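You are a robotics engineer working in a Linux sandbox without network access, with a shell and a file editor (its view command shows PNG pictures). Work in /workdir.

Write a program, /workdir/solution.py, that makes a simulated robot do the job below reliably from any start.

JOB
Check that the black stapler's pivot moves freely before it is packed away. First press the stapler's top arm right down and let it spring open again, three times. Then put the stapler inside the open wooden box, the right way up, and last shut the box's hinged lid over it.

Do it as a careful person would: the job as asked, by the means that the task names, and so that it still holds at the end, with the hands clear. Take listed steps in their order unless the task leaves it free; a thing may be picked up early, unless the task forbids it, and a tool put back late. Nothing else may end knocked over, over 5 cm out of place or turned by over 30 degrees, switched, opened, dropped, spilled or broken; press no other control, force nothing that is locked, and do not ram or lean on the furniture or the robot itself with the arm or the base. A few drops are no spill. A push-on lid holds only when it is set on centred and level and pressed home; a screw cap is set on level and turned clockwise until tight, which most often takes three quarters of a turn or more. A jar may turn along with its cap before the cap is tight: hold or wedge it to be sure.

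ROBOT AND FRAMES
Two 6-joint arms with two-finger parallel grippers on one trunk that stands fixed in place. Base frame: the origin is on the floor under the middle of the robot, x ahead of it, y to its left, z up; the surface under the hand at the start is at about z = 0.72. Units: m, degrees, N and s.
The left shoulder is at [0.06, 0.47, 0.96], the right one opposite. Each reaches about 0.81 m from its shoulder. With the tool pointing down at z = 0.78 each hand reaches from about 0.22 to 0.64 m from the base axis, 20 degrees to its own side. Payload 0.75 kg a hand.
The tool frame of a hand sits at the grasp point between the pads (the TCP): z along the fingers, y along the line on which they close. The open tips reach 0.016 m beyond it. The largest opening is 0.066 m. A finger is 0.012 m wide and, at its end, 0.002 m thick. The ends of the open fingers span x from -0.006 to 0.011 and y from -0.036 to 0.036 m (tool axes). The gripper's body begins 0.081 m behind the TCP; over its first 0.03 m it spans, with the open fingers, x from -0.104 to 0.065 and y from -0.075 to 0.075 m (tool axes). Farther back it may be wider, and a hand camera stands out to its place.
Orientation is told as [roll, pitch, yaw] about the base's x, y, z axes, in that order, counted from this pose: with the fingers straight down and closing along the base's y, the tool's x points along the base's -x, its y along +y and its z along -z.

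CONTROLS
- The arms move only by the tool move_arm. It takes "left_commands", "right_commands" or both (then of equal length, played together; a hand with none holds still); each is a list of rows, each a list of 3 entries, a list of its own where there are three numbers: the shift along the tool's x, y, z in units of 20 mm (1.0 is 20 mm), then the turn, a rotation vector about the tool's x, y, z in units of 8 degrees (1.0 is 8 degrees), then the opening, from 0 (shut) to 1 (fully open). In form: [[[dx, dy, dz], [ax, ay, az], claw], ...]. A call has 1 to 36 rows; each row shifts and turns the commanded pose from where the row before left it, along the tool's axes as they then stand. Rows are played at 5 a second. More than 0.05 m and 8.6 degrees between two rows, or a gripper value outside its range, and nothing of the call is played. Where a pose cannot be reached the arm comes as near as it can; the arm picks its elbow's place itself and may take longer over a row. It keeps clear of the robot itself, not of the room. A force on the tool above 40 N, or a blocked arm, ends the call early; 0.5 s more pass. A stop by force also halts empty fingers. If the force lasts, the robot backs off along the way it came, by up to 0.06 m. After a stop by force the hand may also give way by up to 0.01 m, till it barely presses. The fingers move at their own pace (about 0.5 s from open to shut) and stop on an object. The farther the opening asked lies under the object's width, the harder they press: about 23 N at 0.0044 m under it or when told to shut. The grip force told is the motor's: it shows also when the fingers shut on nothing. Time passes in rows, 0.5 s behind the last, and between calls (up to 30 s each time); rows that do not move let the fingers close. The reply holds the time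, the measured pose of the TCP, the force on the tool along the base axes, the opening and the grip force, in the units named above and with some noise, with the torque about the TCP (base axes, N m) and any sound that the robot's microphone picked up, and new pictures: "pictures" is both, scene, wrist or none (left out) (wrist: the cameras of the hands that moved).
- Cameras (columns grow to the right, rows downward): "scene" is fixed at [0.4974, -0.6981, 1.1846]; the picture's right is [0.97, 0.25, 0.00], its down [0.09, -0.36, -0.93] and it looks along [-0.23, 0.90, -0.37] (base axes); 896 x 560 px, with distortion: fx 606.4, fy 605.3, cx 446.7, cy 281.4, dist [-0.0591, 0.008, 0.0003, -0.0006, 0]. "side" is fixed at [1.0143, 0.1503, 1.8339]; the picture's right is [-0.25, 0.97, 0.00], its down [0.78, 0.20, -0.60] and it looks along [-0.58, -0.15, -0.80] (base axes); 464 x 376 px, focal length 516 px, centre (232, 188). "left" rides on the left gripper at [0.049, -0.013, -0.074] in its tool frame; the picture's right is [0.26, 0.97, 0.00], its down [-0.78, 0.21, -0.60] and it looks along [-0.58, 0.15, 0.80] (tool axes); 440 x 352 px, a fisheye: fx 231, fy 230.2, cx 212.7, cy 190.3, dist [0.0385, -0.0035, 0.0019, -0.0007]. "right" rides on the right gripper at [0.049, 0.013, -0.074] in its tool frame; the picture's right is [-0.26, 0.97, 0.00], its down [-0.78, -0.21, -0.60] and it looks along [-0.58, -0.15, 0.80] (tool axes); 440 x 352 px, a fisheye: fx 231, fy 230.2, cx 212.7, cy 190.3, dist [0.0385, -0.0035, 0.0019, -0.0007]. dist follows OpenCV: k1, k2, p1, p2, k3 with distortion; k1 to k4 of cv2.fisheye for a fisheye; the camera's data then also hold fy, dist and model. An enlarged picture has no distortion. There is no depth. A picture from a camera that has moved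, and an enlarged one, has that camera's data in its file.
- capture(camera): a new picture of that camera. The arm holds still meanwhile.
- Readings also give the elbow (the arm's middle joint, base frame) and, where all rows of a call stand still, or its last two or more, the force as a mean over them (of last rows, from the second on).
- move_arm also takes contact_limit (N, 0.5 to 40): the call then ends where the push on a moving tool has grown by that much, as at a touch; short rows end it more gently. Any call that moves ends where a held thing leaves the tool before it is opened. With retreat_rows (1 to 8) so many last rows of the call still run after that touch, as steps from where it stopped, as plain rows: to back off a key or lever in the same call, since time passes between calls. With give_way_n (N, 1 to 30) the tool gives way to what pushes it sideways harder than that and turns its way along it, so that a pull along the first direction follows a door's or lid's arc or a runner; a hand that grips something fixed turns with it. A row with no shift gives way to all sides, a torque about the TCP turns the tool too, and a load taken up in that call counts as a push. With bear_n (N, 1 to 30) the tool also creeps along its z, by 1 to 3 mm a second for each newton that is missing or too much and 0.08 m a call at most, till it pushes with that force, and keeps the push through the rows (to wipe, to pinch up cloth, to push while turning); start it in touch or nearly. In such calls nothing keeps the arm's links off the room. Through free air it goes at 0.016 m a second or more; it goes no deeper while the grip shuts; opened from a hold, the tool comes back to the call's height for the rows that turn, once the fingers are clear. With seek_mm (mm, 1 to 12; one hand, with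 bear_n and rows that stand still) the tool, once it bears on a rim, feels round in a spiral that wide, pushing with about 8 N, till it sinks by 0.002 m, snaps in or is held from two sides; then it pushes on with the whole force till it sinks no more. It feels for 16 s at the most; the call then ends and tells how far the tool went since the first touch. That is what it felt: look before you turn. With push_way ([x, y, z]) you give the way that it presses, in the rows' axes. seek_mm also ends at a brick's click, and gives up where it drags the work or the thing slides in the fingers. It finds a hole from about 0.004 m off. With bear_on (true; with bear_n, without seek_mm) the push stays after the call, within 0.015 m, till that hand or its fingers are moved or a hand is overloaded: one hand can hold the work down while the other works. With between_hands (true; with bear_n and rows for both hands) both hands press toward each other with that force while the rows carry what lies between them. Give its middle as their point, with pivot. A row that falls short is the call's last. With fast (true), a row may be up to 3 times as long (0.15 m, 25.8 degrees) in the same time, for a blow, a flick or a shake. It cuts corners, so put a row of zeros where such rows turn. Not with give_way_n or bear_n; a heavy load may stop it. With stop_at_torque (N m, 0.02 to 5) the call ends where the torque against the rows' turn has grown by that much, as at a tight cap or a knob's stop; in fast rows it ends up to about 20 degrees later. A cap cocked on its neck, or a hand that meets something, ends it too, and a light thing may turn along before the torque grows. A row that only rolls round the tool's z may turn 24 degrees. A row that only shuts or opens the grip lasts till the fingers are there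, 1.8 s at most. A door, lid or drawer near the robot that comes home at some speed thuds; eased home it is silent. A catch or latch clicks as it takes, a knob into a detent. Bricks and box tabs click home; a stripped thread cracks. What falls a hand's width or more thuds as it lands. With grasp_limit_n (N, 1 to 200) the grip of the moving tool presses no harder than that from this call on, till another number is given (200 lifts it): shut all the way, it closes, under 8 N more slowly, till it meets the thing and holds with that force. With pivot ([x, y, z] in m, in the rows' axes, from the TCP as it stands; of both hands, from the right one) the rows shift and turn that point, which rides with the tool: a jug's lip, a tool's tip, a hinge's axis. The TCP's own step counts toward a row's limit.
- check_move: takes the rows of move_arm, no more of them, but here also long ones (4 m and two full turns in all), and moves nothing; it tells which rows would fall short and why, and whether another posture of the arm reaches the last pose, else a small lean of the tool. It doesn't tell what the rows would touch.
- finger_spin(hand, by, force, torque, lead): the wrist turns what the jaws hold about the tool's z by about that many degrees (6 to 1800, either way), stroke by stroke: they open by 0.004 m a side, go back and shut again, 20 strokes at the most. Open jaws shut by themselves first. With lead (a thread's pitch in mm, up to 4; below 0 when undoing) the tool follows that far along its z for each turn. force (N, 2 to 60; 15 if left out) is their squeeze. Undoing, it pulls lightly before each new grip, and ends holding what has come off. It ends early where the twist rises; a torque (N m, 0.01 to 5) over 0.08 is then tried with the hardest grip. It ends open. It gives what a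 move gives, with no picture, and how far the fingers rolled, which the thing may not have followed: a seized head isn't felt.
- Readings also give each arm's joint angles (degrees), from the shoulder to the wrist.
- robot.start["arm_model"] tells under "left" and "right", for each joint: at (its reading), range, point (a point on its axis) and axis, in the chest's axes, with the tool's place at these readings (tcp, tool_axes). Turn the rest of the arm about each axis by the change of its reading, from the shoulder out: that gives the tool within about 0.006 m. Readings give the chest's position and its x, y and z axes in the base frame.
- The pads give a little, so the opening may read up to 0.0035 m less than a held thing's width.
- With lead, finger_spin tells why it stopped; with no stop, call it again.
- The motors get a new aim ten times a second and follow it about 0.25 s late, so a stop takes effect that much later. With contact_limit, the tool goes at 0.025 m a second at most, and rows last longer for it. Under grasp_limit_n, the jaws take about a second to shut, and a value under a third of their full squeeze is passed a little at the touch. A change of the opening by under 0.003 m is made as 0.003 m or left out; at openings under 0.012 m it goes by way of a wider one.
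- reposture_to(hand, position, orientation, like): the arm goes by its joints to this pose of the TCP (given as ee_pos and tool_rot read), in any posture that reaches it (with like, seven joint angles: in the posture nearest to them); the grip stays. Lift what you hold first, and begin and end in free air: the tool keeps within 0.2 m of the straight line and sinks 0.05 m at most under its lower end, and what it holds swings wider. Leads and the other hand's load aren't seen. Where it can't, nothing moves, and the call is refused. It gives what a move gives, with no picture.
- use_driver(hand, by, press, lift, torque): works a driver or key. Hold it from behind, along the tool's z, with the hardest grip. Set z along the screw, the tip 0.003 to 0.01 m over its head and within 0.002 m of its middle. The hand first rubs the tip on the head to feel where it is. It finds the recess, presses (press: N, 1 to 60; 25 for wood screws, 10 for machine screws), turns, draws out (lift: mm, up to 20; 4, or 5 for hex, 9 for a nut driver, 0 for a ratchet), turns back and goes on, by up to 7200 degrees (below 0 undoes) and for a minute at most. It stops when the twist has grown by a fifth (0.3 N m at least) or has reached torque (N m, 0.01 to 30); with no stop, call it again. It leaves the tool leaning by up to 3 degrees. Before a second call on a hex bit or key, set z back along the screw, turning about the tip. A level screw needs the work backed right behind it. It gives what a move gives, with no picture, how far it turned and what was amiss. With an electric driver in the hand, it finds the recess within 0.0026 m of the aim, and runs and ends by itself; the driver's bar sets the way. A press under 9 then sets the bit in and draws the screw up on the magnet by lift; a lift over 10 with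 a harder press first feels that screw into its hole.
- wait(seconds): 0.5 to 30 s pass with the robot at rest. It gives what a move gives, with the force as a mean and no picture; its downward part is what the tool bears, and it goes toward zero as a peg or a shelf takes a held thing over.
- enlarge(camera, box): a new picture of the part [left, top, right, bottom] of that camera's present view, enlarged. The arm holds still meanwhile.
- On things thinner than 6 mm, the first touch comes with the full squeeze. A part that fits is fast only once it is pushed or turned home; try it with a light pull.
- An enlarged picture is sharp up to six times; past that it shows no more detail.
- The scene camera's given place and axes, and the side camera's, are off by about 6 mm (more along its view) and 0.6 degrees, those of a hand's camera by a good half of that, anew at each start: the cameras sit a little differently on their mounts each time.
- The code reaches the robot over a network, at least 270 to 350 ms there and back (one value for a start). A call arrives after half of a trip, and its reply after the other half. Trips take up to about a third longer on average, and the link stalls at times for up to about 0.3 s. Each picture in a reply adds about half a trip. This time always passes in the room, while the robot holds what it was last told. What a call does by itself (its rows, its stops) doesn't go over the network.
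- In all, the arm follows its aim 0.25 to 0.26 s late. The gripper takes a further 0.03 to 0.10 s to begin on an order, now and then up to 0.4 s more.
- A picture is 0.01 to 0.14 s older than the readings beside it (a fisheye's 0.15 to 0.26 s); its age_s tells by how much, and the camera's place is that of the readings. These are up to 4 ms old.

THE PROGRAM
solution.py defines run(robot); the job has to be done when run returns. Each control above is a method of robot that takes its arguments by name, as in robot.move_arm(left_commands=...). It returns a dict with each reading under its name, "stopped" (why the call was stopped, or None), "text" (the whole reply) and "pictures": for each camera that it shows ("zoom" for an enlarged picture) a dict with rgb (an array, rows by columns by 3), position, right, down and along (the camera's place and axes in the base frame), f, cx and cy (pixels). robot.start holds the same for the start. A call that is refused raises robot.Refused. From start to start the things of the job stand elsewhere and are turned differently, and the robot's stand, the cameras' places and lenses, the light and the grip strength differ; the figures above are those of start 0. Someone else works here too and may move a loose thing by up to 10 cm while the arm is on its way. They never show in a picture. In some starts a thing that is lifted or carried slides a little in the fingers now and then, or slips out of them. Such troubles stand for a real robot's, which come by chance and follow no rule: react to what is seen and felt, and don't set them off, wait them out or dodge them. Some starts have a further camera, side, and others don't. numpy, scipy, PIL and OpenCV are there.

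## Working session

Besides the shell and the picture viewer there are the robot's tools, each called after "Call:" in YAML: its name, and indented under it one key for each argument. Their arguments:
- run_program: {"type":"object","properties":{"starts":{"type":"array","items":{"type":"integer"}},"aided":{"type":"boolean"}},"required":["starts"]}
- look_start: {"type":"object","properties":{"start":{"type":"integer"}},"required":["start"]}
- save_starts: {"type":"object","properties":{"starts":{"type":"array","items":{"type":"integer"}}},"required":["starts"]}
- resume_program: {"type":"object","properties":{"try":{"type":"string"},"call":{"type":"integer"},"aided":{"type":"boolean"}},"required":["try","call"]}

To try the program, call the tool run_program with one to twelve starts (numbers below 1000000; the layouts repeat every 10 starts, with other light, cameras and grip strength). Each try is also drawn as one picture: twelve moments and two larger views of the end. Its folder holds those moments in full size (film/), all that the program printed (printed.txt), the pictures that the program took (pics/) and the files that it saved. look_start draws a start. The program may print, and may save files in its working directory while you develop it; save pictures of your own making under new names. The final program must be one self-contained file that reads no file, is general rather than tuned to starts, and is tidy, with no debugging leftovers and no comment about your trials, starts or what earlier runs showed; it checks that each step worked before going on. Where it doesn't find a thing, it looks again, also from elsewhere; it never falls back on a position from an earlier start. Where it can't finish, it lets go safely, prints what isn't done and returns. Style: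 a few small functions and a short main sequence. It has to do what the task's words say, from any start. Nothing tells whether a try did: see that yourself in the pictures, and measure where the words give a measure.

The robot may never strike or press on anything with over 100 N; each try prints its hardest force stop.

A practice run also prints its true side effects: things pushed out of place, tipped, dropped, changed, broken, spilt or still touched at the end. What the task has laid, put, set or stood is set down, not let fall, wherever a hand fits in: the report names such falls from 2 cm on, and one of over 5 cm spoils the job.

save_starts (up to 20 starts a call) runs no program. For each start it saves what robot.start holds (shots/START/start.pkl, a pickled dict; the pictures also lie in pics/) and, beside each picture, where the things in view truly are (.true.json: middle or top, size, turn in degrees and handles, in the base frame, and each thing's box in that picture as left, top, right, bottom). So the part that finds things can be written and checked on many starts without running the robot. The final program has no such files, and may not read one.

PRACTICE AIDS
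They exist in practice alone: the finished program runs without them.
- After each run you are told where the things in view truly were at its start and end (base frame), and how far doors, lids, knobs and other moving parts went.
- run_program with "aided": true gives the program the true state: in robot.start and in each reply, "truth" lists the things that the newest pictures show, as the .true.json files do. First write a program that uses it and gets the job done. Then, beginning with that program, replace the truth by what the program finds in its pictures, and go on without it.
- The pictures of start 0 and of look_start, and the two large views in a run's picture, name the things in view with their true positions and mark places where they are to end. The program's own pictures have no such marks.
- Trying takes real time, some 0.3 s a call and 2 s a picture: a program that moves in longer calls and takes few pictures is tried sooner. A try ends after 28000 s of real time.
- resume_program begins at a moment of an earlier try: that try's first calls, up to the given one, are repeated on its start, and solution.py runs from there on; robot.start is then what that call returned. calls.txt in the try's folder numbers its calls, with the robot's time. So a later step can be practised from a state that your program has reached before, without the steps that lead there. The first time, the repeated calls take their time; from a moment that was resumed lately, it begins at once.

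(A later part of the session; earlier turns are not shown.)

```bash
cd /workdir; cat dev/p2*.py
```

```text
# ---------------------------------------------------------------- shapes

BLACK, ORANGE, BRIGHT, BARE = range(4)  # what marks the inner side of an outline, and bare table


def edge_points(solid, spacing=0.007):
    """Rows of point and direction along a cuboid's edges."""
    pose, half = solid
    rows = []
    for axis, corner in itertools.product(range(3), grid((-1, 1), (-1, 1))):
        count = int(2 * half[axis] / spacing)
        for along in (np.arange(count) + 0.5) / max(count, 1) * 2 - 1:
            rows.append(np.r_[place(pose, half[None] * np.insert(corner, axis, along))[0], pose[:3, axis]])
    return np.array(rows)


class Box:
    """The box stands on its origin; x points from the hinge to the front."""
    OUTER, INNER = (0.0692, 0.104), (0.0622, 0.0975)
    RIM, FLOOR = 0.067, 0.0065
    LID_LENGTH, LID_OPEN = 0.14, 104

    def __init__(self, lid_angle=LID_OPEN):
        self.lid_angle, self.outlines = lid_angle, {}
        (x, y), (inner_x, inner_y) = self.OUTER, self.INNER
        lid = cuboid((0.003, -0.1047, 0.0004), (self.LID_LENGTH, 0.1047, 0.0066), self.lid_frame(lid_angle))
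        self.lid = [lid, cuboid((0.11, -0.011, 0.008), (0.132, 0.011, 0.033), self.lid_frame(lid_angle))]
        self.body = [cuboid((-x, -y, 0), (x, y, self.FLOOR)),
                     cuboid((-x, -y, 0), (-inner_x, y, self.RIM)), cuboid((inner_x, -y, 0), (x, y, self.RIM)),
                     cuboid((-x, -y, 0), (x, -inner_y, self.RIM)), cuboid((-x, inner_y, 0), (x, y, self.RIM))]
        self.solids = self.body + self.lid
        self.hull = [cuboid((-x, -y, 0.0007), (x, y, self.RIM)), lid]
        self.edges = np.vstack([edge_points(solid) for solid in self.hull])
        self.hull.append(cuboid((-0.076, -y, 0.064), (-0.066, y, 0.073)))
        self.mouth = edge_points(cuboid((-inner_x, -inner_y, 0), (inner_x, inner_y, self.RIM)))
        self.mouth = self.mouth[self.mouth[:, 2] > self.RIM - 0.001]

    @staticmethod
    def lid_frame(degrees):
        """On the hinge; x runs along the lid and z out of its top."""
        return frame((-0.0705, 0, 0.068), (0, -degrees, 0))

    def outline(self, eye):
        """Rows of point, outward normal and cue: the silhouette, and the rim's inner edge."""
        points, tangents = self.edges[:, :3], self.edges[:, 3:]
        normals = unit(np.cross(tangents, points - eye))
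        left, right = (hidden(eye + 5 * (points + side * normals - eye), eye, self.hull) for side in (-0.0016, 0.0016))
        silhouette = np.column_stack([points, normals * np.where(left, 1, -1)[:, None], np.full(len(points), ORANGE)])
        points, tangents = self.mouth[:, :3], self.mouth[:, 3:]
        normals = unit(np.cross(tangents, points - eye))
        normals *= np.sign(np.sum(normals * np.cross(tangents, np.cross(tangents, points * (1, 1, 0))), axis=1))[:, None]
        rim = np.column_stack([points, normals, np.full(len(points), BRIGHT)])
        return np.vstack([silhouette[left != right], rim[~hidden(points, eye, self.lid)]])


class Stapler:
    """The stapler stands on its origin; x points from the nose to the hinge.

    With a roll of -90, 90 or 180 degrees it lies on a side or on its back instead.
    """
    HINGE, TRAVEL = np.array([0.059, 0, 0.024]), 9
    BALANCE = 0.009  # the x of its centre of mass; held elsewhere, it is apt to swing in the fingers
    # Sections of the top arm when open: x, half width, underside, top.
    ARM = np.array([(-0.067, 0.009, 0.046, 0.056), (-0.064, 0.014, 0.044, 0.058),
                    (-0.057, 0.016, 0.0425, 0.059), (-0.027, 0.0167, 0.039, 0.059),
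                    (0.002, 0.0168, 0.036, 0.0566), (0.032, 0.0165, 0.033, 0.0516),
                    (0.061, 0.016, 0.0295, 0.044), (0.068, 0.0137, 0.0295, 0.0416),
                    (0.0713, 0.009, 0.031, 0.04)])

    BALLS = np.vstack([grid(np.linspace(-0.067, 0.067, 5), (-0.011, 0.011), [0.008], [0.008]),
                       grid((-0.056, 0, 0.056), [0], [0.04], [0.018])])

    def __init__(self, pressed=0, roll=0):
        self.roll, self.outlines = roll, {}
        rest = (frame((0.008, 0, 0.0565), (180, 11, 0)) if roll == 180
                else frame((0, 0.028 * np.sign(roll), 0.018 * bool(roll)), (roll, 0, 0)))
        swing = twist(np.array([0, -pressed * DEG, 0, 0, 0, 0]), self.HINGE)
        arm = [(x, sign * y, z) for x, half, low, top in self.ARM for sign in (-1, 1)
               for y, z in ((half - 0.003, low), (half, low + 0.003), (half, top - 0.0048),
                            (half - 0.003, top - 0.0025), (0.4 * half, top))]
        corner = [(0.064 + 0.01 * np.cos(a), 0.0078 + 0.01 * np.sin(a)) for a in np.linspace(0, np.pi / 2, 4)]
        base = [(i * x, j * y, z) for x, y in corner for i, j, z in grid((-1, 1), (-1, 1), (0.001, 0.007))]
        self.parts = [place(rest @ swing, np.array(arm)), place(rest, np.array(base)),
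                      place(rest, grid((0.043, 0.068), (-0.012, 0.012), (0.007, 0.032)))]
        self.magazine = cuboid((-0.068, -0.011, 0.015), (0.044, 0.011, 0.025),
                               rest @ twist(np.array([0, (self.TRAVEL - pressed) * DEG, 0, 0, 0, 0]), self.HINGE))
        self.solids = [cuboid((-0.075, -0.019, 0), (0.075, 0.019, 0.059), rest)]

    def outline(self, eye):
        """Rows of point, outward normal and cue, round the black parts as eye sees them."""
        middle = self.solids[0][0][:3, 3]
        axes = np.linalg.svd(unit(middle - eye)[None])[2]

        def flat(points):
            offset = (points - eye) @ axes.T
            return offset[:, 1:] / np.abs(offset[:, :1]) * np.linalg.norm(middle - eye)

        hulls = [part[cv2.convexHull(flat(part).astype(np.float32), returnPoints=False)[:, 0]]
                 for part in self.parts]
        rows = []
        for hull in hulls:
            loop = np.vstack([hull, hull[:1]])
            run = np.r_[0, np.cumsum(np.linalg.norm(np.diff(flat(loop), axis=0), axis=1))]
            at = np.arange(0, run[-1], 0.004)
            spots = np.column_stack([np.interp(at, run, column) for column in loop.T])
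            normal = unit(np.cross(np.diff(loop, axis=0)[np.searchsorted(run, at, "right") - 1], spots - eye))
            normal *= np.sign(np.sum(normal * (spots - hull.mean(0)), axis=1))[:, None]
            beyond = spots + 0.002 * normal
            free = ~hidden(beyond, eye, [self.magazine])
            for other in hulls:
                polygon = flat(other).astype(np.float32)
                free &= [cv2.pointPolygonTest(polygon, (u, v), False) < 0 for u, v in flat(beyond)]
            rows.append(np.column_stack([spots, normal, np.full(len(spots), BLACK)])[free])
        return np.vstack(rows)


BOX, SHUT_BOX = Box(), Box(0)
STAPLER, PRESSED_STAPLER = Stapler(), Stapler(Stapler.TRAVEL)
TOPPLED_STAPLERS = [Stapler(roll=roll) for roll in (-90, 90, 180)]


# ---------------------------------------------------------------- vision

def colour_cues(rgb):
    """Per pixel, how far from BLACK, ORANGE, BRIGHT and BARE it is (0 to 1), judged against the table."""
    red, green, blue = cv2.split(cv2.GaussianBlur(rgb.astype(np.float32), (0, 0), 0.7))
    wood = np.minimum(red, 1.25 * green) - 0.8 * blue
    wood /= max(np.percentile(wood, 90), 10)
    lit, tint = wood >= min(0.7, wood.max()), np.log((green + 6) / (blue + 6))
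    hue = np.log((red + 3) / (green + 3)) - 0.17 * np.minimum(tint, np.median(tint[lit]) + 0.55)
    orange = np.clip((hue - np.percentile(hue[lit], 30)) / 0.07, 0, 1) * np.clip(5 * wood - 0.75, 0, 1)
    foreign = np.max([1 - wood, 6 * np.abs(hue - np.median(hue[lit])), 2.5 * (np.median(tint[lit]) - tint)], axis=0)
    cues = [wood / 0.75, 1 - orange, 1.5 - 1.7 * green / np.median(green[lit]), foreign]
    return np.clip(np.dstack(cues), 0, 1).astype(np.float32)


class Picture:
    """A picture with its camera. Balls (x, y, z, radius) cover the robot; arm carries the camera."""

    def __init__(self, data, balls, arm=None):
        self.data, self.arm, self.colours = data, arm, colour_cues(data["rgb"])
        self.eye, self.axes = np.array(data["position"]), np.array([data["right"], data["down"], data["along"]])
        # The camera may be off by doubt (three turns about pivot, three shifts), and most likely is by bias.
        self.pivot, self.doubt, self.bias = self.eye, np.repeat((0.6 * DEG, 0.006), 3), np.zeros(6)
        if arm:
            correction = raised(arm.pose, arm.eye_lift) @ np.linalg.inv(arm.reading)
            self.shift(correction)
            self.pivot, self.doubt, self.bias = arm.pose[:3, 3], arm.doubt, 0.15 * untwist(correction, arm.pose[:3, 3])
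        self.covered = np.zeros(data["rgb"].shape[:2], np.uint8)
        balls = balls[(balls[:, :3] - self.eye) @ self.axes[2] > balls[:, 3]]
        for u, v, ball in zip(*self.project(balls[:, :3]), balls):
            cv2.circle(self.covered, (int(u), int(v)), int(data["f"] * ball[3] / length(ball[:3] - self.eye)), 1, -1)
        self.blur = self.blurred = None

    def shift(self, correction):
        self.eye, self.axes = place(correction, self.eye[None])[0], self.axes @ correction[:3, :3].T

    def cues(self, blur):
        if blur != self.blur:
            self.blur, self.blurred = blur, cv2.GaussianBlur(self.colours, (0, 0), blur)
            self.blurred[self.covered > 0] = np.nan
        return self.blurred

    def project(self, points):
        x, y, z = np.moveaxis(((points - self.eye) @ self.axes.T).astype(np.float32), -1, 0)
        k = [float(value) for value in self.data.get("dist", (0, 0, 0, 0))]
        radius = np.hypot(x, y) + 1e-9
        fisheye = self.data.get("model") == "fisheye"
        slope = np.arctan2(radius, z) if fisheye else np.minimum(radius / np.maximum(z, 1e-6), 2)
        square = slope ** 2
        bend = k[0] + square * (k[1] + (square * (k[2] + square * k[3]) if fisheye else 0))
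        scale = slope * (1 + square * bend) / radius
        return (self.data["cx"] + self.data["f"] * x * scale,
                self.data["cy"] + self.data.get("fy", self.data["f"]) * y * scale)

    def sample(self, points, cue, blur=0.1):
        if not len(points):
            return np.zeros(points.shape[:-1])
        u, v = (np.float32(a).reshape(len(points), -1) for a in self.project(points))
        found = cv2.remap(self.cues(blur), u, v, cv2.INTER_LINEAR, borderValue=(np.nan,) * 4)
        return np.choose(np.int8(cue), np.moveaxis(found.reshape(*points.shape[:-1], 4), -1, 0))

    def shows(self, points, solids=()):
        """Which points are in the frame, and hidden neither by the robot nor by the solids."""
        ahead = unit(points - self.eye) @ self.axes[2] > 0.5
        return ahead & np.isfinite(self.sample(points, BLACK)) & ~hidden(points, self.eye, [SHELF, *solids])

    def profiles(self, shape, pose, offsets, solids=()):
        """The shape's visible outline, its normals, and the edge strength at offsets across it."""
        outline = shape.outline(local(pose, self.eye[None])[0])
        outline = outline[self.shows(place(pose, outline[:, :3]), solids)]
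        points, normals = place(pose, outline[:, :3]), outline[:, 3:6] @ pose[:3, :3].T
        gap = np.maximum(1.3 * np.linalg.norm(points - self.eye, axis=1, keepdims=True) / self.data["f"], 0.001)
        along = np.cross(normals, unit(points - self.eye)) * gap
        inner, outer = (np.mean([self.sample((points + shift * along)[:, None]
                                             + (offsets + side)[..., None] * normals[:, None], outline[:, 6:])
                                 for shift in (-1, 0, 1)], axis=0) for side in (-gap, gap))
        return points, normals, edge_strength(inner, outer)


def edge_strength(inner, outer):
    step = np.maximum(outer - inner, 0)
    return np.nan_to_num(step ** 2 / (step ** 2 + 0.25 ** 2) * np.clip(2 - 2 * inner, 0, 1))


def rate(shape, poses, picture, gap):
    """Rough outline scores of many poses, tolerant by gap."""
    eyes = local(poses, picture.eye[None])[:, 0]
    size = 1.2 ** np.round(np.log(np.median(np.linalg.norm(eyes, axis=1))) / np.log(1.2))
    keys, index = np.unique(np.round(unit(eyes) * 6).astype(int), axis=0, return_inverse=True)
    for key in map(tuple, keys):
        if (key, size) not in shape.outlines:
            outline = np.vstack([shape.outline(unit(np.array(key) + 0.01) * size), np.zeros(7)])
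            shape.outlines[key, size] = outline[np.linspace(0, len(outline) - 2, 64).astype(int)]
    table = np.array([shape.outlines[tuple(key), size] for key in keys])
    blur = round(max(0.1, 0.3 * gap * picture.data["f"] / size), 1)
    scores = []
    for start in range(0, len(poses), 1000):
        some, outline = poses[start:start + 1000], table[index.ravel()[start:start + 1000]]
        inner, outer = (picture.sample(place(some, outline[..., :3] + side * outline[..., 3:6]), outline[..., 6], blur)
                        for side in (-gap, gap))
        scores.append(edge_strength(inner, outer).mean(1))
    return np.concatenate(scores)


def jitter(poses, doubt, centres):
    """The poses, each turned about its centre and shifted at random."""
    noise = RANDOM.normal(size=(len(poses), 6)) * doubt
    return twist(noise, centres) @ poses


def sift(shape, poses, picture, count):
    """Climbs from many poses to the few distinct ones that suit the picture best."""
    for gap, keep in ((0.008, 150), (0.005, 100), (0.003, 60), (0.002, 40)):
        best = poses[np.argsort(-rate(shape, poses, picture, gap))[:keep]]
        copies = np.repeat(best, 12, axis=0)
        middles = copies[:, :3, 3] + (0, 0, 0.04)
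        poses = np.vstack([best, jitter(copies, gap * np.array([*picture.doubt[:2] * 40, 4, 0.4, 0.4, 0.1]), middles)])
    found = []
    while len(best) and len(found) < count:
        found.append(best[0])
        best = best[np.linalg.norm((best - best[0])[:, :3] * (0.07, 0, 0, 1), axis=(1, 2)) > 0.008]
    return found


class Match:
    """A shape's pose, fitted near a guess, along with each camera's own error.

    doubt is how far off the guess may be (three turns, three shifts); solids may hide the shape.
    """

    def __init__(self, shape, guess, pictures, doubt, solids=()):
        self.shape, self.guess, self.pictures, self.solids = shape, guess, pictures, solids
        self.prior = np.concatenate([doubt] + [picture.doubt for picture in pictures]) ** -2.0
        self.bias = np.array([np.zeros(6)] + [picture.bias for picture in pictures])
        self.state = self.bias.copy()
        for index, picture in enumerate(pictures):
            poses = jitter(jitter(np.tile(guess, (1500, 1, 1)), doubt, guess[:3, 3]), picture.doubt, picture.pivot)
            error = sift(shape, poses, picture, 1)[0] @ np.linalg.inv(guess)
            self.state[index + 1] = untwist(error, picture.pivot)
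        for width in (0.008, 0.006, 0.005, 0.004, 0.003):
            self.improve(width)
        self.pose = twist(self.state[0], guess[:3, 3]) @ guess
        strengths = [picture.profiles(shape, self.as_seen(index), np.array([-0.0007, 0, 0.0007]), solids)[2].max(1)
                     for index, picture in enumerate(pictures)]
        self.counts = np.array([len(strength) for strength in strengths])
        self.scores = np.array([strength.sum() for strength in strengths]) / (self.counts + 5)
        self.score = self.scores @ self.counts / (self.counts.sum() + 1)
        self.evidence = np.sum((self.scores - 0.3) * self.counts) - 0.3 * np.sum(self.prior * self.surprise ** 2)

    @property
    def surprise(self):
        return (self.state - self.bias).ravel()

    @property
    def convincing(self):
        in_shade = self.pose[2, 3] > TABLE + Box.FLOOR / 2  # on the box's floor, outlines are faint
        return self.counts.sum() > 45 and self.score > (0.25 if in_shade else 0.5)

    def as_seen(self, index):
        """The pose where that picture's stated camera sees the shape."""
        return (twist(self.state[index + 1], self.pictures[index].pivot)
                @ twist(self.state[0], self.guess[:3, 3]) @ self.guess)

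    def improve(self, width):
        offsets = np.linspace(-width, width, 25)
        slopes, strengths = [], []
        for index, picture in enumerate(self.pictures):
            points, normals, strength = picture.profiles(self.shape, self.as_seen(index), offsets, self.solids)
            slope = np.zeros((len(points), len(self.state), 6))
            for slot, centre in ((0, self.guess[:3, 3]), (index + 1, picture.pivot)):
                slope[:, slot] = np.hstack([np.cross(points - centre, normals), normals])
            slopes.append(slope.reshape(len(points), self.state.size))
            strengths.append(strength ** 3)
        slope, strength, step = np.vstack(slopes), np.vstack(strengths), np.zeros(self.state.size)
        for spread in width * np.array([0.6, 0.5, 0.4, 0.35, 0.3, 0.3]):
            votes = strength * np.exp(-0.5 * ((offsets - (slope @ step)[:, None]) / spread) ** 2) + 1e-9
            target, weight = votes @ offsets / votes.sum(1), votes.max(1) / (votes.max(1) + 0.1) / spread ** 2
            step = np.linalg.solve(slope.T * weight @ slope + np.diag(self.prior),
                                   slope.T * weight @ target - self.prior * self.surprise)
        self.state += step.reshape(-1, 6)


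def upright(pose, spots):
    """The pose, set level at the height of the nearest spot."""
    height = spots[length((spots - pose[:3, 3])[:, :2]).argmin(), 2]
    return frame((*pose[:2, 3], height), (0, 0, np.arctan2(pose[1, 0], pose[0, 0]) / DEG))


def apart(pose, other):
    """How far apart two poses put a thing of the stapler's length."""
    return length(place(pose, np.eye(3) * 0.075) - place(other, np.eye(3) * 0.075)).max(-1)


def guesses(shape, pictures, spots, solids, known):
    """Poses near the spots, other than the known ones, at which some picture seems to show the shape standing."""
    found = []
    for picture in pictures:
        seen = spots[picture.shows(spots + 0.05 * UP, solids)]
        if len(seen):
            poses = frame(seen[:, None], grid([0], [0], range(0, 360, 12))).reshape(-1, 4, 4)
            for pose in (upright(pose, spots) for pose in sift(shape, poses, picture, 3)):
                if all(apart(pose, other) > 0.017 for other in known + found):
                    found.append(pose)
    return found
```

```bash
cd /workdir; cat dev/p3*.py dev/p4*.py
```

```text
# ---------------------------------------------------------------- arms

class Arm:
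    """One arm: what it can reach, and moves to true poses in spite of its soft joints."""
    LINK, HAND, SPAN = 0.303, 0.2, 0.594
    SAG = 0.022  # how far a rising hand trails its command
    BUMP = 12  # a push from below that the joints' friction does not explain

    def __init__(self, robot, side):
        self.robot, self.side = robot, side
        self.shoulder = np.array([0.06, 0.47 if side == "left" else -0.47, 0.96])
        self.error = np.zeros(6)  # true pose against read pose, in the wrist's axes
        self.eye_lift = 0  # how much higher than stated the hand's camera seems to sit
        self.doubt = np.repeat((3 * DEG, 0.005), 3)
        self.read(robot.start)
        self.command, self.opening = self.reading, OPEN
        self.load = None  # pose of the held stapler in the tool frame
        self.edges = None  # rows of outward normal and offset, of the table as far as it was seen

    def read(self, reply):
        self.reading = frame(reply[self.side + "_ee_pos"], reply[self.side + "_tool_rot"]) @ DOWN
        self.width, self.push = reply[self.side + "_grip_width"], reply[self.side + "_ft_force"][2]

    def posture(self, position, pointing):
        """Elbow, wrist, and the tool's axes when the wrist is not rolled."""
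        wrist = position - self.HAND * pointing
        out = wrist - self.shoulder
        bend = np.sqrt(np.maximum(self.LINK ** 2 - length(out) ** 2 / 4, 0))
        elbow = self.shoulder + out / 2 + bend[..., None] * unit(np.cross(out, np.cross(UP, out)))
        across = unit(np.cross(wrist - elbow, pointing))
        return elbow, wrist, np.stack([np.cross(across, pointing), across, pointing], -1)

    def axes(self, poses):
        return self.posture(poses[..., :3, 3], poses[..., :3, 2])[2]

    def roll(self, poses):
        turn = self.axes(poses).swapaxes(-1, -2) @ poses[..., :3, :3]
        return np.arctan2(turn[..., 1, 0], turn[..., 0, 0]) / DEG

    def corrected(self, poses, sign=1):
        """The true poses for read ones; with sign -1, the other way round."""
        motion = sign * self.error.reshape(2, 3) @ self.axes(poses).swapaxes(-1, -2)
        return twist(motion.reshape(poses.shape[:-2] + (6,)), poses[..., :3, 3]) @ poses

    @property
    def pose(self):
        return self.corrected(self.reading)

    @property
    def lag(self):
        """How far the command is ahead of the hand."""
        return untwist(self.command @ np.linalg.inv(self.reading), self.reading[:3, 3])

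    def learn(self, seen_error):
        """Takes in that the hand's camera saw things turned and shifted by that much.

        The readings tell the hand's height better than a picture does, so that part is laid to the camera.
        """
        self.error -= (np.r_[seen_error[:5], 0].reshape(2, 3) @ self.axes(self.reading)).ravel()
        self.eye_lift -= seen_error[5]
        self.doubt = np.maximum(0.6 * self.doubt, np.repeat((1.5 * DEG, 0.003), 3))

    def balls(self, poses, opening, load=None):
        """Centres and radii of balls that fill hand, load and arm at these poses."""
        hand = hand_balls(opening)
        if load is not None:
            hand = np.vstack([hand, np.column_stack([place(load, Stapler.BALLS[:, :3]), Stapler.BALLS[:, 3]])])
        elbow, wrist, _ = self.posture(poses[..., :3, 3], poses[..., :3, 2])
        links = [end + np.linspace(0.2, 1, 6)[:, None] * (elbow[..., None, :] - end)
                 for end in (wrist[..., None, :], self.shoulder)]
        return np.concatenate([place(poses, hand[:, :3]), *links], -2), np.r_[hand[:, 3], [0.035] * 12]

    def strain(self, poses):
        """How near the poses lie to the joints' limits; over 1 is too near."""
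        poses = self.corrected(poses, -1)
        elbow, wrist, axes = self.posture(poses[..., :3, 3], poses[..., :3, 2])
        span, sideways = length(wrist - self.shoulder), unit(np.cross(UP, wrist - self.shoulder))
        pitch = angle(unit(wrist - elbow), poses[..., :3, 2])
        degrees = np.min([pitch - 15, 121 - pitch, 95 - angle(sideways, axes[..., 1]),
                          166 - np.abs(self.roll(poses))], axis=0)
        return np.exp((span - self.SPAN) / 0.011) + np.exp((0.22 - span) / 0.02) + np.exp(-degrees / 4)

    def risk(self, poses, solids, opening=OPEN, load=None, skip=0, room=0.007):
        """Strain, plus how near the hand (from ball skip on) comes to things; over 1 is too near."""
        centres, radii = self.balls(poses, opening, load)
        gaps = distance(centres[..., skip:-6, :], [SHELF, *solids]) - radii[skip:-6]
        body = slice(FINGER_BALLS, len(hand_balls(opening)))
        headroom = centres[..., body, 2] - radii[body] - CLUTTER
        return self.strain(poses) + np.exp((room - np.minimum(gaps.min(-1), headroom.min(-1))) / 0.008)

    def way(self, knots, goal, count):
        """Poses along straight legs through the knots; the hand leans out to keep the elbow bent."""
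        ends = np.array([self.pose, goal])
        run = np.r_[0, np.cumsum(length(np.diff(knots, axis=0)) + 1e-6)]
        steps = np.linspace(0, run[-1], count)
        position = np.column_stack([np.interp(steps, run, column) for column in knots.T])
        blend = np.interp(steps, run[[1, -2]], (0, 1))
        pointing = unit(ends[0, :3, 2] + blend[:, None] * (ends[1] - ends[0])[:3, 2])
        spans = length(ends[:, :3, 3] - self.HAND * ends[:, :3, 2] - self.shoulder)
        limit = np.maximum(np.maximum(spans[0] - 0.2 * steps, spans[1] - 0.2 * steps[::-1]), self.SPAN - 0.045)
        for _ in range(12):
            out = position - self.HAND * pointing - self.shoulder
            pointing = unit(position - self.shoulder - unit(out) * np.minimum(length(out), limit)[:, None])
        poses = frame(position, np.outer(np.interp(blend, (0, 1), self.roll(ends)), UP))
        poses[:, :3, :3] = self.posture(position, pointing)[2] @ poses[:, :3, :3]
        return poses

    def route(self, goal, solids):
        """The knots of a short way that keeps well clear of the solids; a load stays low and over the table."""
        start, end = self.pose[:3, 3], goal[:3, 3]
        aside, best = unit(np.cross(UP, end - start)), (np.inf, None)
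        for height, detour in grid((0, 0.88, 0.92, 0.97, 1.02, 1.06), (0, -0.05, 0.05, -0.09, 0.09, -0.14, 0.14, -0.2, 0.2)):
            first, last = (np.r_[point[:2], max(point[2], height)] for point in (start, end + 0.015 * UP))
            for share in (0.5,) if detour == 0 else (0.25, 0.5, 0.75):
                knots = np.array([start, first, first + share * (last - first) + detour * aside, last, end])
                cost = length(np.diff(knots, axis=0)).sum()
                if self.load is not None:
                    cost += 3 * last[2] + 12 * max((self.edges @ np.r_[knots[2, :2], 1]).max() + 0.05, 0)
                if cost < best[0]:
                    risks = self.risk(self.way(knots, goal, 30), solids, self.width, self.load, room=0.022)
                    cost += np.maximum(risks - np.linspace(risks[0], risks[-1], 30), 0).max() + 0.3 * risks.mean()
                    best = min(best, (cost, knots), key=lambda entry: entry[0])
        return best[1]

    def play(self, poses, openings, step=0.03):
        """Commands the poses in turn, in rows no longer than step; tells why the arm was stopped, if it was."""
        rows = []
        for pose, opening in zip(poses, np.broadcast_to(openings, len(poses))):
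            turn = Rotation.from_matrix(self.command[:3, :3].T @ pose[:3, :3]).as_rotvec()
            shift = local(self.command, pose[None, :3, 3])[0]
            count = int(max(length(shift) / step, length(turn) / (8 * DEG))) + 1
            rows += [[(Rotation.from_rotvec(-turn * index / count).apply(shift) / count / 0.02).tolist(),
                      (turn / count / (8 * DEG)).tolist(), float(opening / OPEN)] for index in range(count)]
            self.command, self.opening = pose, opening
        for first in range(0, len(rows), 36):
            reply = self.robot.move_arm(**{self.side + "_commands": rows[first:first + 36]}, pictures="none")
            self.read(reply)
            if reply["stopped"]:
                self.command = self.reading
                return reply["stopped"]
        return None

    def move(self, poses, opening=None, step=0.012, lead=np.zeros(6), touching=False):
        """Goes through true poses, with the commands ahead of them by lead."""
        aims = [twist(lead, pose[:3, 3]) @ self.corrected(pose, -1) for pose in poses]
        reason = self.play(aims, self.opening if opening is None else opening, step)
        if self.load is not None and self.width < 0.003:
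            self.load = None
            raise Trouble("the stapler slipped out of the fingers")
        if reason:
            raise Trouble(f"the {self.side} arm was stopped: {reason}")
        if self.push > self.BUMP and not touching:
            raise Trouble(f"the {self.side} hand met something")

    def settle(self, goal, within=0.003, touching=False):
        """Goes to a goal close by, down in short steps, and makes up for what the hand falls short."""
        for _ in range(4 + int(max((self.pose - goal)[2, 3], 0) / 0.013)):
            off = (self.pose - goal)[:3, 3]
            if length(off * (1, 1, 1 if off[2] > 0 else 0.5)) < within and apart(self.pose, goal) < 3 * within:
                return
            lead = self.lag * (off[2] * self.lag[5] < 2e-5)
            self.move([raised(goal, max(off[2] - 0.013, 0))], lead=lead, touching=touching)

    def feel(self, goal, depth, force, hard=False):
        """Creeps down, to depth under the goal at most, till the push has grown by force; tells whether it has.

        With hard, it goes on till the hand also stands still.
        """
        lead, free = self.lag, max(self.push, 4)
        for height in np.arange((self.pose - goal)[2, 3] - 0.0035, -depth - 0.025, -0.0035):
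            before = self.pose[2, 3]
            self.move([raised(goal, height)], lead=lead, touching=True)
            if self.push > free + force and not (hard and self.pose[2, 3] < before - 0.0015):
                return True
            if self.pose[2, 3] < goal[2, 3] - depth:
                break
        return False

    def lift(self, height):
        self.move([raised(self.pose, height + self.SAG)])

    def travel(self, goal, solids, opening=None):
        """Goes through free air to about the goal."""
        knots, step = self.route(goal, solids), 0.03 if self.load is None else 0.02
        turn = np.ptp(self.roll(np.array([self.pose, goal])))
        poses = self.way(knots, goal, int(length(np.diff(knots, axis=0)).sum() / step + turn / 8) + 3)
        poses[1:, 2, 3] += np.where(np.diff(poses[:, 2, 3]) > 0.002, self.SAG, 0.01)
        self.move([*poses[1:-1], goal], opening, 0.04)

    def grip(self, opening):
        self.play([self.command] * 2, opening)


# ---------------------------------------------------------------- plans

HOVER = 0.085  # how far above its goal the hand stops to look
WIDE, LET_GO = 0.058, 0.045  # the openings that go down over the stapler, and that free it
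SAFE = 3  # the highest risk that a plan may run


def placed(solids, pose):
    return [(pose @ solid, half) for solid, half in solids]


def cheapest(options, costs, risks):
    """(cost, option) for the best of the options; the cost is infinite where none is safe."""
    totals = np.where(risks < SAFE, costs + risks, np.inf)
    return totals.min(), options[totals.argmin()]


def column_risk(arm, poses, solids, opening, room=0.012):
    """The risk of coming straight down to the poses from the height of a look."""
    column = np.array([raised(poses, height) for height in (0, HOVER / 4, HOVER / 2, HOVER)])
    risks = arm.strain(column).max(0)
    near = risks < SAFE
    risks[near] = arm.risk(column[:, near], solids, opening, room=room).max(0)
    return risks


def lift_risk(stapler_poses, solids):
    """The risk that the stapler itself meets the solids on its way straight up."""
    balls = np.vstack([Stapler.BALLS + (0, 0, height, 0) for height in np.arange(0.03, 0.19, 0.02)])
    return np.exp((0.007 - (distance(place(stapler_poses, balls[:, :3]), solids) - balls[:, 3]).min(-1)) / 0.008)


def plan_press(arm, stapler_pose, solids):
    """(cost, hand pose in the stapler's frame) for the fingertips on the front of its top arm."""
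    pitch, yaw = grid(range(-35, 36, 5), range(0, 360, 15)).T
    poses = frame((-0.046, 0, 0.059), np.column_stack([0 * pitch, pitch, yaw])) @ DOWN
    poses = poses @ frame(np.column_stack([np.clip(pitch / 3000, -0.005, 0.005) - 0.002, 0 * pitch, 0 * pitch - 0.016]))
    costs = 0.1 * (pitch / 30) ** 2 + 0.5 * np.sin(yaw * DEG) ** 2 + apart(stapler_pose @ poses, arm.pose) / 2
    risks = np.maximum(column_risk(arm, stapler_pose @ poses, solids, OPEN),
                       arm.risk(raised(stapler_pose @ poses, -0.02), solids, 0.01))
    return cheapest(poses, costs, risks)


def plan_roll(arm, stapler_pose, roll, solids):
    """(cost, hand poses in the toppled stapler's frame) that bear on its base and roll it on by a quarter turn."""
    sides, edge, height, tipping = ((-1, 1), 0.007, 0.055, 35) if roll == 180 else ([np.sign(roll)], 0.028, 0.037, 60)
    side, lean, pitch, flip = grid(sides, range(-10, 41, 10), range(-30, 31, 10), (-90, 90)).T
    arc = place(frame((Stapler.BALANCE, edge, 0), np.outer(np.linspace(0, -tipping, 5), (1, 0, 0))),
                np.array([[0, -0.004, height]]))[:, 0]
    tips = np.vstack([arc, arc[-1] + (0, 0.045, 0)]) * np.column_stack([side ** 2, side, side ** 2])[:, None]
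    hands = frame(turn=np.column_stack([-side * lean, pitch, 0 * lean])) @ frame(turn=np.outer(flip, UP)) @ DOWN
    poses = frame(tips) @ (hands @ frame((-0.002, 0, -0.016)))[:, None]
    risks = np.maximum(column_risk(arm, stapler_pose @ poses[:, 0], solids, OPEN),
                       column_risk(arm, stapler_pose @ poses[:, -1], solids, 0.01))
    return cheapest(poses, 0.3 * ((lean - 10) / 20) ** 2 + 0.2 * (pitch / 30) ** 2, risks)


def grips(places=(-0.012, 0, 0.012), leans=(0,)):
    """Hand poses in the stapler's frame, at those places from its balance, and how awkward each is."""
    along, lean, pitch, flip = grid(places, leans, range(-35, 36, 5), (0, 180)).T
    poses = frame(np.outer(along + Stapler.BALANCE, (1, 0, -0.12)) + (0, 0, 0.045), np.outer(lean, (1, 0, 0)))
    poses = poses @ frame(turn=np.outer(pitch, (0, 1, 0))) @ frame(turn=np.outer(flip, UP)) @ DOWN
    return poses, 0.1 * (pitch / 30) ** 2 + 0.7 * (along != 0) + 0.04 * abs(lean)


def plan_grip(arm, stapler_pose, box_pose, *choices):
    """(cost, grip) for getting hold of the stapler, whatever comes after."""
    poses, costs = grips(*choices)
    return cheapest(poses, costs, column_risk(arm, stapler_pose @ poses, placed(BOX.solids, box_pose), WIDE))


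def plan_tow(arm, stapler_pose, box_pose):
    """(cost, grip) for getting hold of the stapler in any way that will do to slide it."""
    return plan_grip(arm, stapler_pose, box_pose, (-0.065, -0.035, 0, 0.025, 0.047), (-25, -12, 0, 12, 25))


def plan_berth(arm, box_pose, grip):
    """(cost, the stapler's pose in the box's frame) for putting it in with that grip."""
    x, y, tilt, yaw, flip = grid((0, 0.01, 0.02), (-0.008, 0, 0.008), (-7, 0, 7), range(-16, 17, 8), (-90, 90)).T
    poses = frame(np.column_stack([x, y, Box.FLOOR + 0.001 * np.abs(tilt)]), np.column_stack([0 * x, tilt, yaw + flip]))
    gaps = distance(place(poses, Stapler.BALLS[:, :3]), BOX.body[1:]) - Stapler.BALLS[:, 3]
    return cheapest(poses, np.exp((0.007 - gaps.min(1)) / 0.008) + 0.04 * np.abs(tilt),
                    column_risk(arm, box_pose @ poses @ grip, placed(BOX.solids, box_pose), LET_GO, 0.007))


def plan_pick(arm, stapler_pose, box_pose):
    """(cost, grip) for taking the stapler, if possible so that it can go straight into the box."""
    poses, costs = grips()
    risks = column_risk(arm, stapler_pose @ poses, placed(BOX.solids, box_pose), WIDE)
    best = np.argsort(costs + risks)[:60]
    onward = [min(plan_berth(arm, box_pose, poses[index])[0], SAFE) if risks[index] < SAFE else 0 for index in best]
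    return cheapest(poses[best], costs[best] + onward + apart(stapler_pose @ poses[best], arm.pose) / 2, risks[best])


def onward_costs(spots, box_pose, arms):
    """What it would cost one of the arms to take the stapler from each of these poses to the box."""
    solids, costs = placed(BOX.solids, box_pose), np.full(len(spots), 3.0 * SAFE)
    for arm, grip in itertools.product(arms, grips([0])[0]):
        berth_cost = min(plan_berth(arm, box_pose, grip)[0], SAFE)
        costs = np.minimum(costs, berth_cost + 2 * column_risk(arm, spots @ grip, solids, WIDE))
    return costs + 2 * lift_risk(spots, solids)


def plan_drag(arm, stapler_pose, box_pose, taken, arms):
    """(cost, shift) for sliding the gripped stapler into the open, clear of the taken points."""
    bearing, far = grid(range(0, 360, 15), (0.05, 0.08, 0.11, 0.14)).T
    ways = frame(np.linspace(0.2, 1, 5)[:, None, None] * frame(turn=np.outer(bearing, UP))[:, :3, 0] * far[:, None])
    taken = taken[distance(taken, placed(STAPLER.solids, stapler_pose)) > 0.02]
    solid, half = STAPLER.solids[0]
    crowd = [np.sum(distance(taken, [(way @ stapler_pose @ solid, half)]).min(0) < 0.01) for way in ways.swapaxes(0, 1)]
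    costs = 0.05 * np.array(crowd) + 5 * far + onward_costs(ways[-1] @ stapler_pose, box_pose, arms)
    risks = arm.risk(ways @ arm.pose, placed(BOX.solids, box_pose), arm.width, np.linalg.inv(arm.pose) @ stapler_pose)
    return cheapest(ways[-1], costs, risks.max(0))


def plan_rest(arm, box_pose, taken, arms):
    """(cost, pose) for setting the held stapler on the table, clear of the taken points.

    If it has swung too far in the fingers to be set level, it is set on one end, as flat as can be.
    """
    spots = frame(grid(np.arange(0.25, 0.6, 0.04), np.arange(-0.4, 0.4, 0.04), [TABLE])[:, None],
                  grid([0], [0], range(0, 360, 20))).reshape(-1, 4, 4)
    spots = spots[[distance(taken, placed(STAPLER.solids, spot)).min() > 0.03 for spot in spots]]
    if not len(spots):
        return np.inf, None
    costs = onward_costs(spots, box_pose, arms) + length(spots[:, :3, 3] - arm.pose[:3, 3])
    for tilt in sorted(range(-60, 61, 10), key=abs):
        poses = spots @ twist(np.array([0, tilt * DEG, 0, 0, 0, 0]), np.array([0.073 * np.sign(tilt), 0, 0]))
        risks = column_risk(arm, poses @ np.linalg.inv(arm.load), placed(BOX.solids, box_pose), LET_GO)
        if risks.min() < 1:
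            break
    return cheapest(poses, costs, 2 * risks)


LID_ANGLES = np.array([104, 90, 75, 60, 45, 30, 20, 12, 5])
LID_OPENINGS = np.interp(LID_ANGLES, (18, 50, 80, 104), (OPEN, 0.04, 0.04, OPEN))


def lid_sweeps():
    """Ways in the box's frame that take the lid's edge between the fingers from open to shut.

    Each has two poses that lead in, one for each of LID_ANGLES, and one that slides the finger out.
    """
    along, first, last, slant, flip = grid((-0.075, -0.045, 0.045, 0.075), (-10, 5, 20, 32), (20, 35, 50, 62),
                                           range(-45, 46, 15), (-90, 90)).T[..., None]
    lean = last + (first - last) * LID_ANGLES / Box.LID_OPEN
    hand = frame(turn=np.stack(np.broadcast_arrays(slant, lean, 0), -1)) @ frame(turn=flip[..., None] * UP) @ DOWN
    skew = (lean + LID_ANGLES - 90) * DEG
    tip = np.broadcast_arrays(0.12 - LID_OPENINGS * np.maximum(np.sin(skew), 0), along,
                              -LID_OPENINGS / 2 * np.cos(skew) * LID_ANGLES / Box.LID_OPEN)
    lids = np.array([Box.lid_frame(degrees) for degrees in LID_ANGLES])
    forward = hand[..., :3, 1] * np.sign(hand[..., :1, 1])
    hand[..., :3, 3] = (place(lids, np.stack(tip, -1)[..., None, :])[..., 0, :]
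                        - forward * LID_OPENINGS[:, None] / 2 - 0.016 * hand[..., :3, 2])
    back = unit(UP - hand[:, :1, :3, 2])
    sweeps = np.concatenate([frame(back * [[0.06], [0.03]]) @ hand[:, :1], hand, frame((0.04, 0, 0.008)) @ hand[:, -1:]], 1)
    return sweeps, (0.1 * (slant / 30) ** 2 + 0.2 * ((last - 60) / 20) ** 2 + 0.05 * ((first - 5) / 20) ** 2
                    + 0.05 * (along / 0.075) ** 2)[:, 0]


def plan_lid(arm, box_pose):
    """(cost, sweep in the box's frame) for shutting the lid."""
    sweeps, costs = lid_sweeps()
    best = np.argsort(costs + arm.strain(box_pose @ sweeps).max(1))[:200]
    poses, lids = box_pose @ sweeps[best], box_pose @ np.array([Box(degrees).lid[0][0] for degrees in LID_ANGLES])
    risks = np.maximum(
        arm.risk(poses[:, :3], placed(BOX.solids, box_pose), room=0).max(1),
        arm.risk(poses[:, 2:-1], placed(BOX.body, box_pose) + [(lids, BOX.lid[0][1])], skip=FINGER_BALLS).max(1))
    return cheapest(sweeps[best], costs[best], risks)


def plan_view(arm, point, solids, facing=None):
    """(cost, pose) for a look at the point through the hand's camera; low and square to facing, if given."""
    bearing, away = grid(range(0, 360, 20), (0.08, 0.13, 0.18)).T
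    poses = (frame((*point[:2], 1.0 if facing is None else 0.93), np.outer(bearing, UP))
             @ frame(np.outer(away, (-1, 0, 0)), (0, -12, 0)) @ DOWN)
    costs = np.array([2.0 * hidden(point[None], eye, [SHELF, *solids])[0] for eye in place(poses, HAND_EYE)[:, 0]])
    if facing is not None:
        costs += np.abs(poses[:, :3, 0] @ facing) - 3 * away
    return cheapest(poses, costs, arm.risk(poses, solids, load=arm.load, room=0.025))
```

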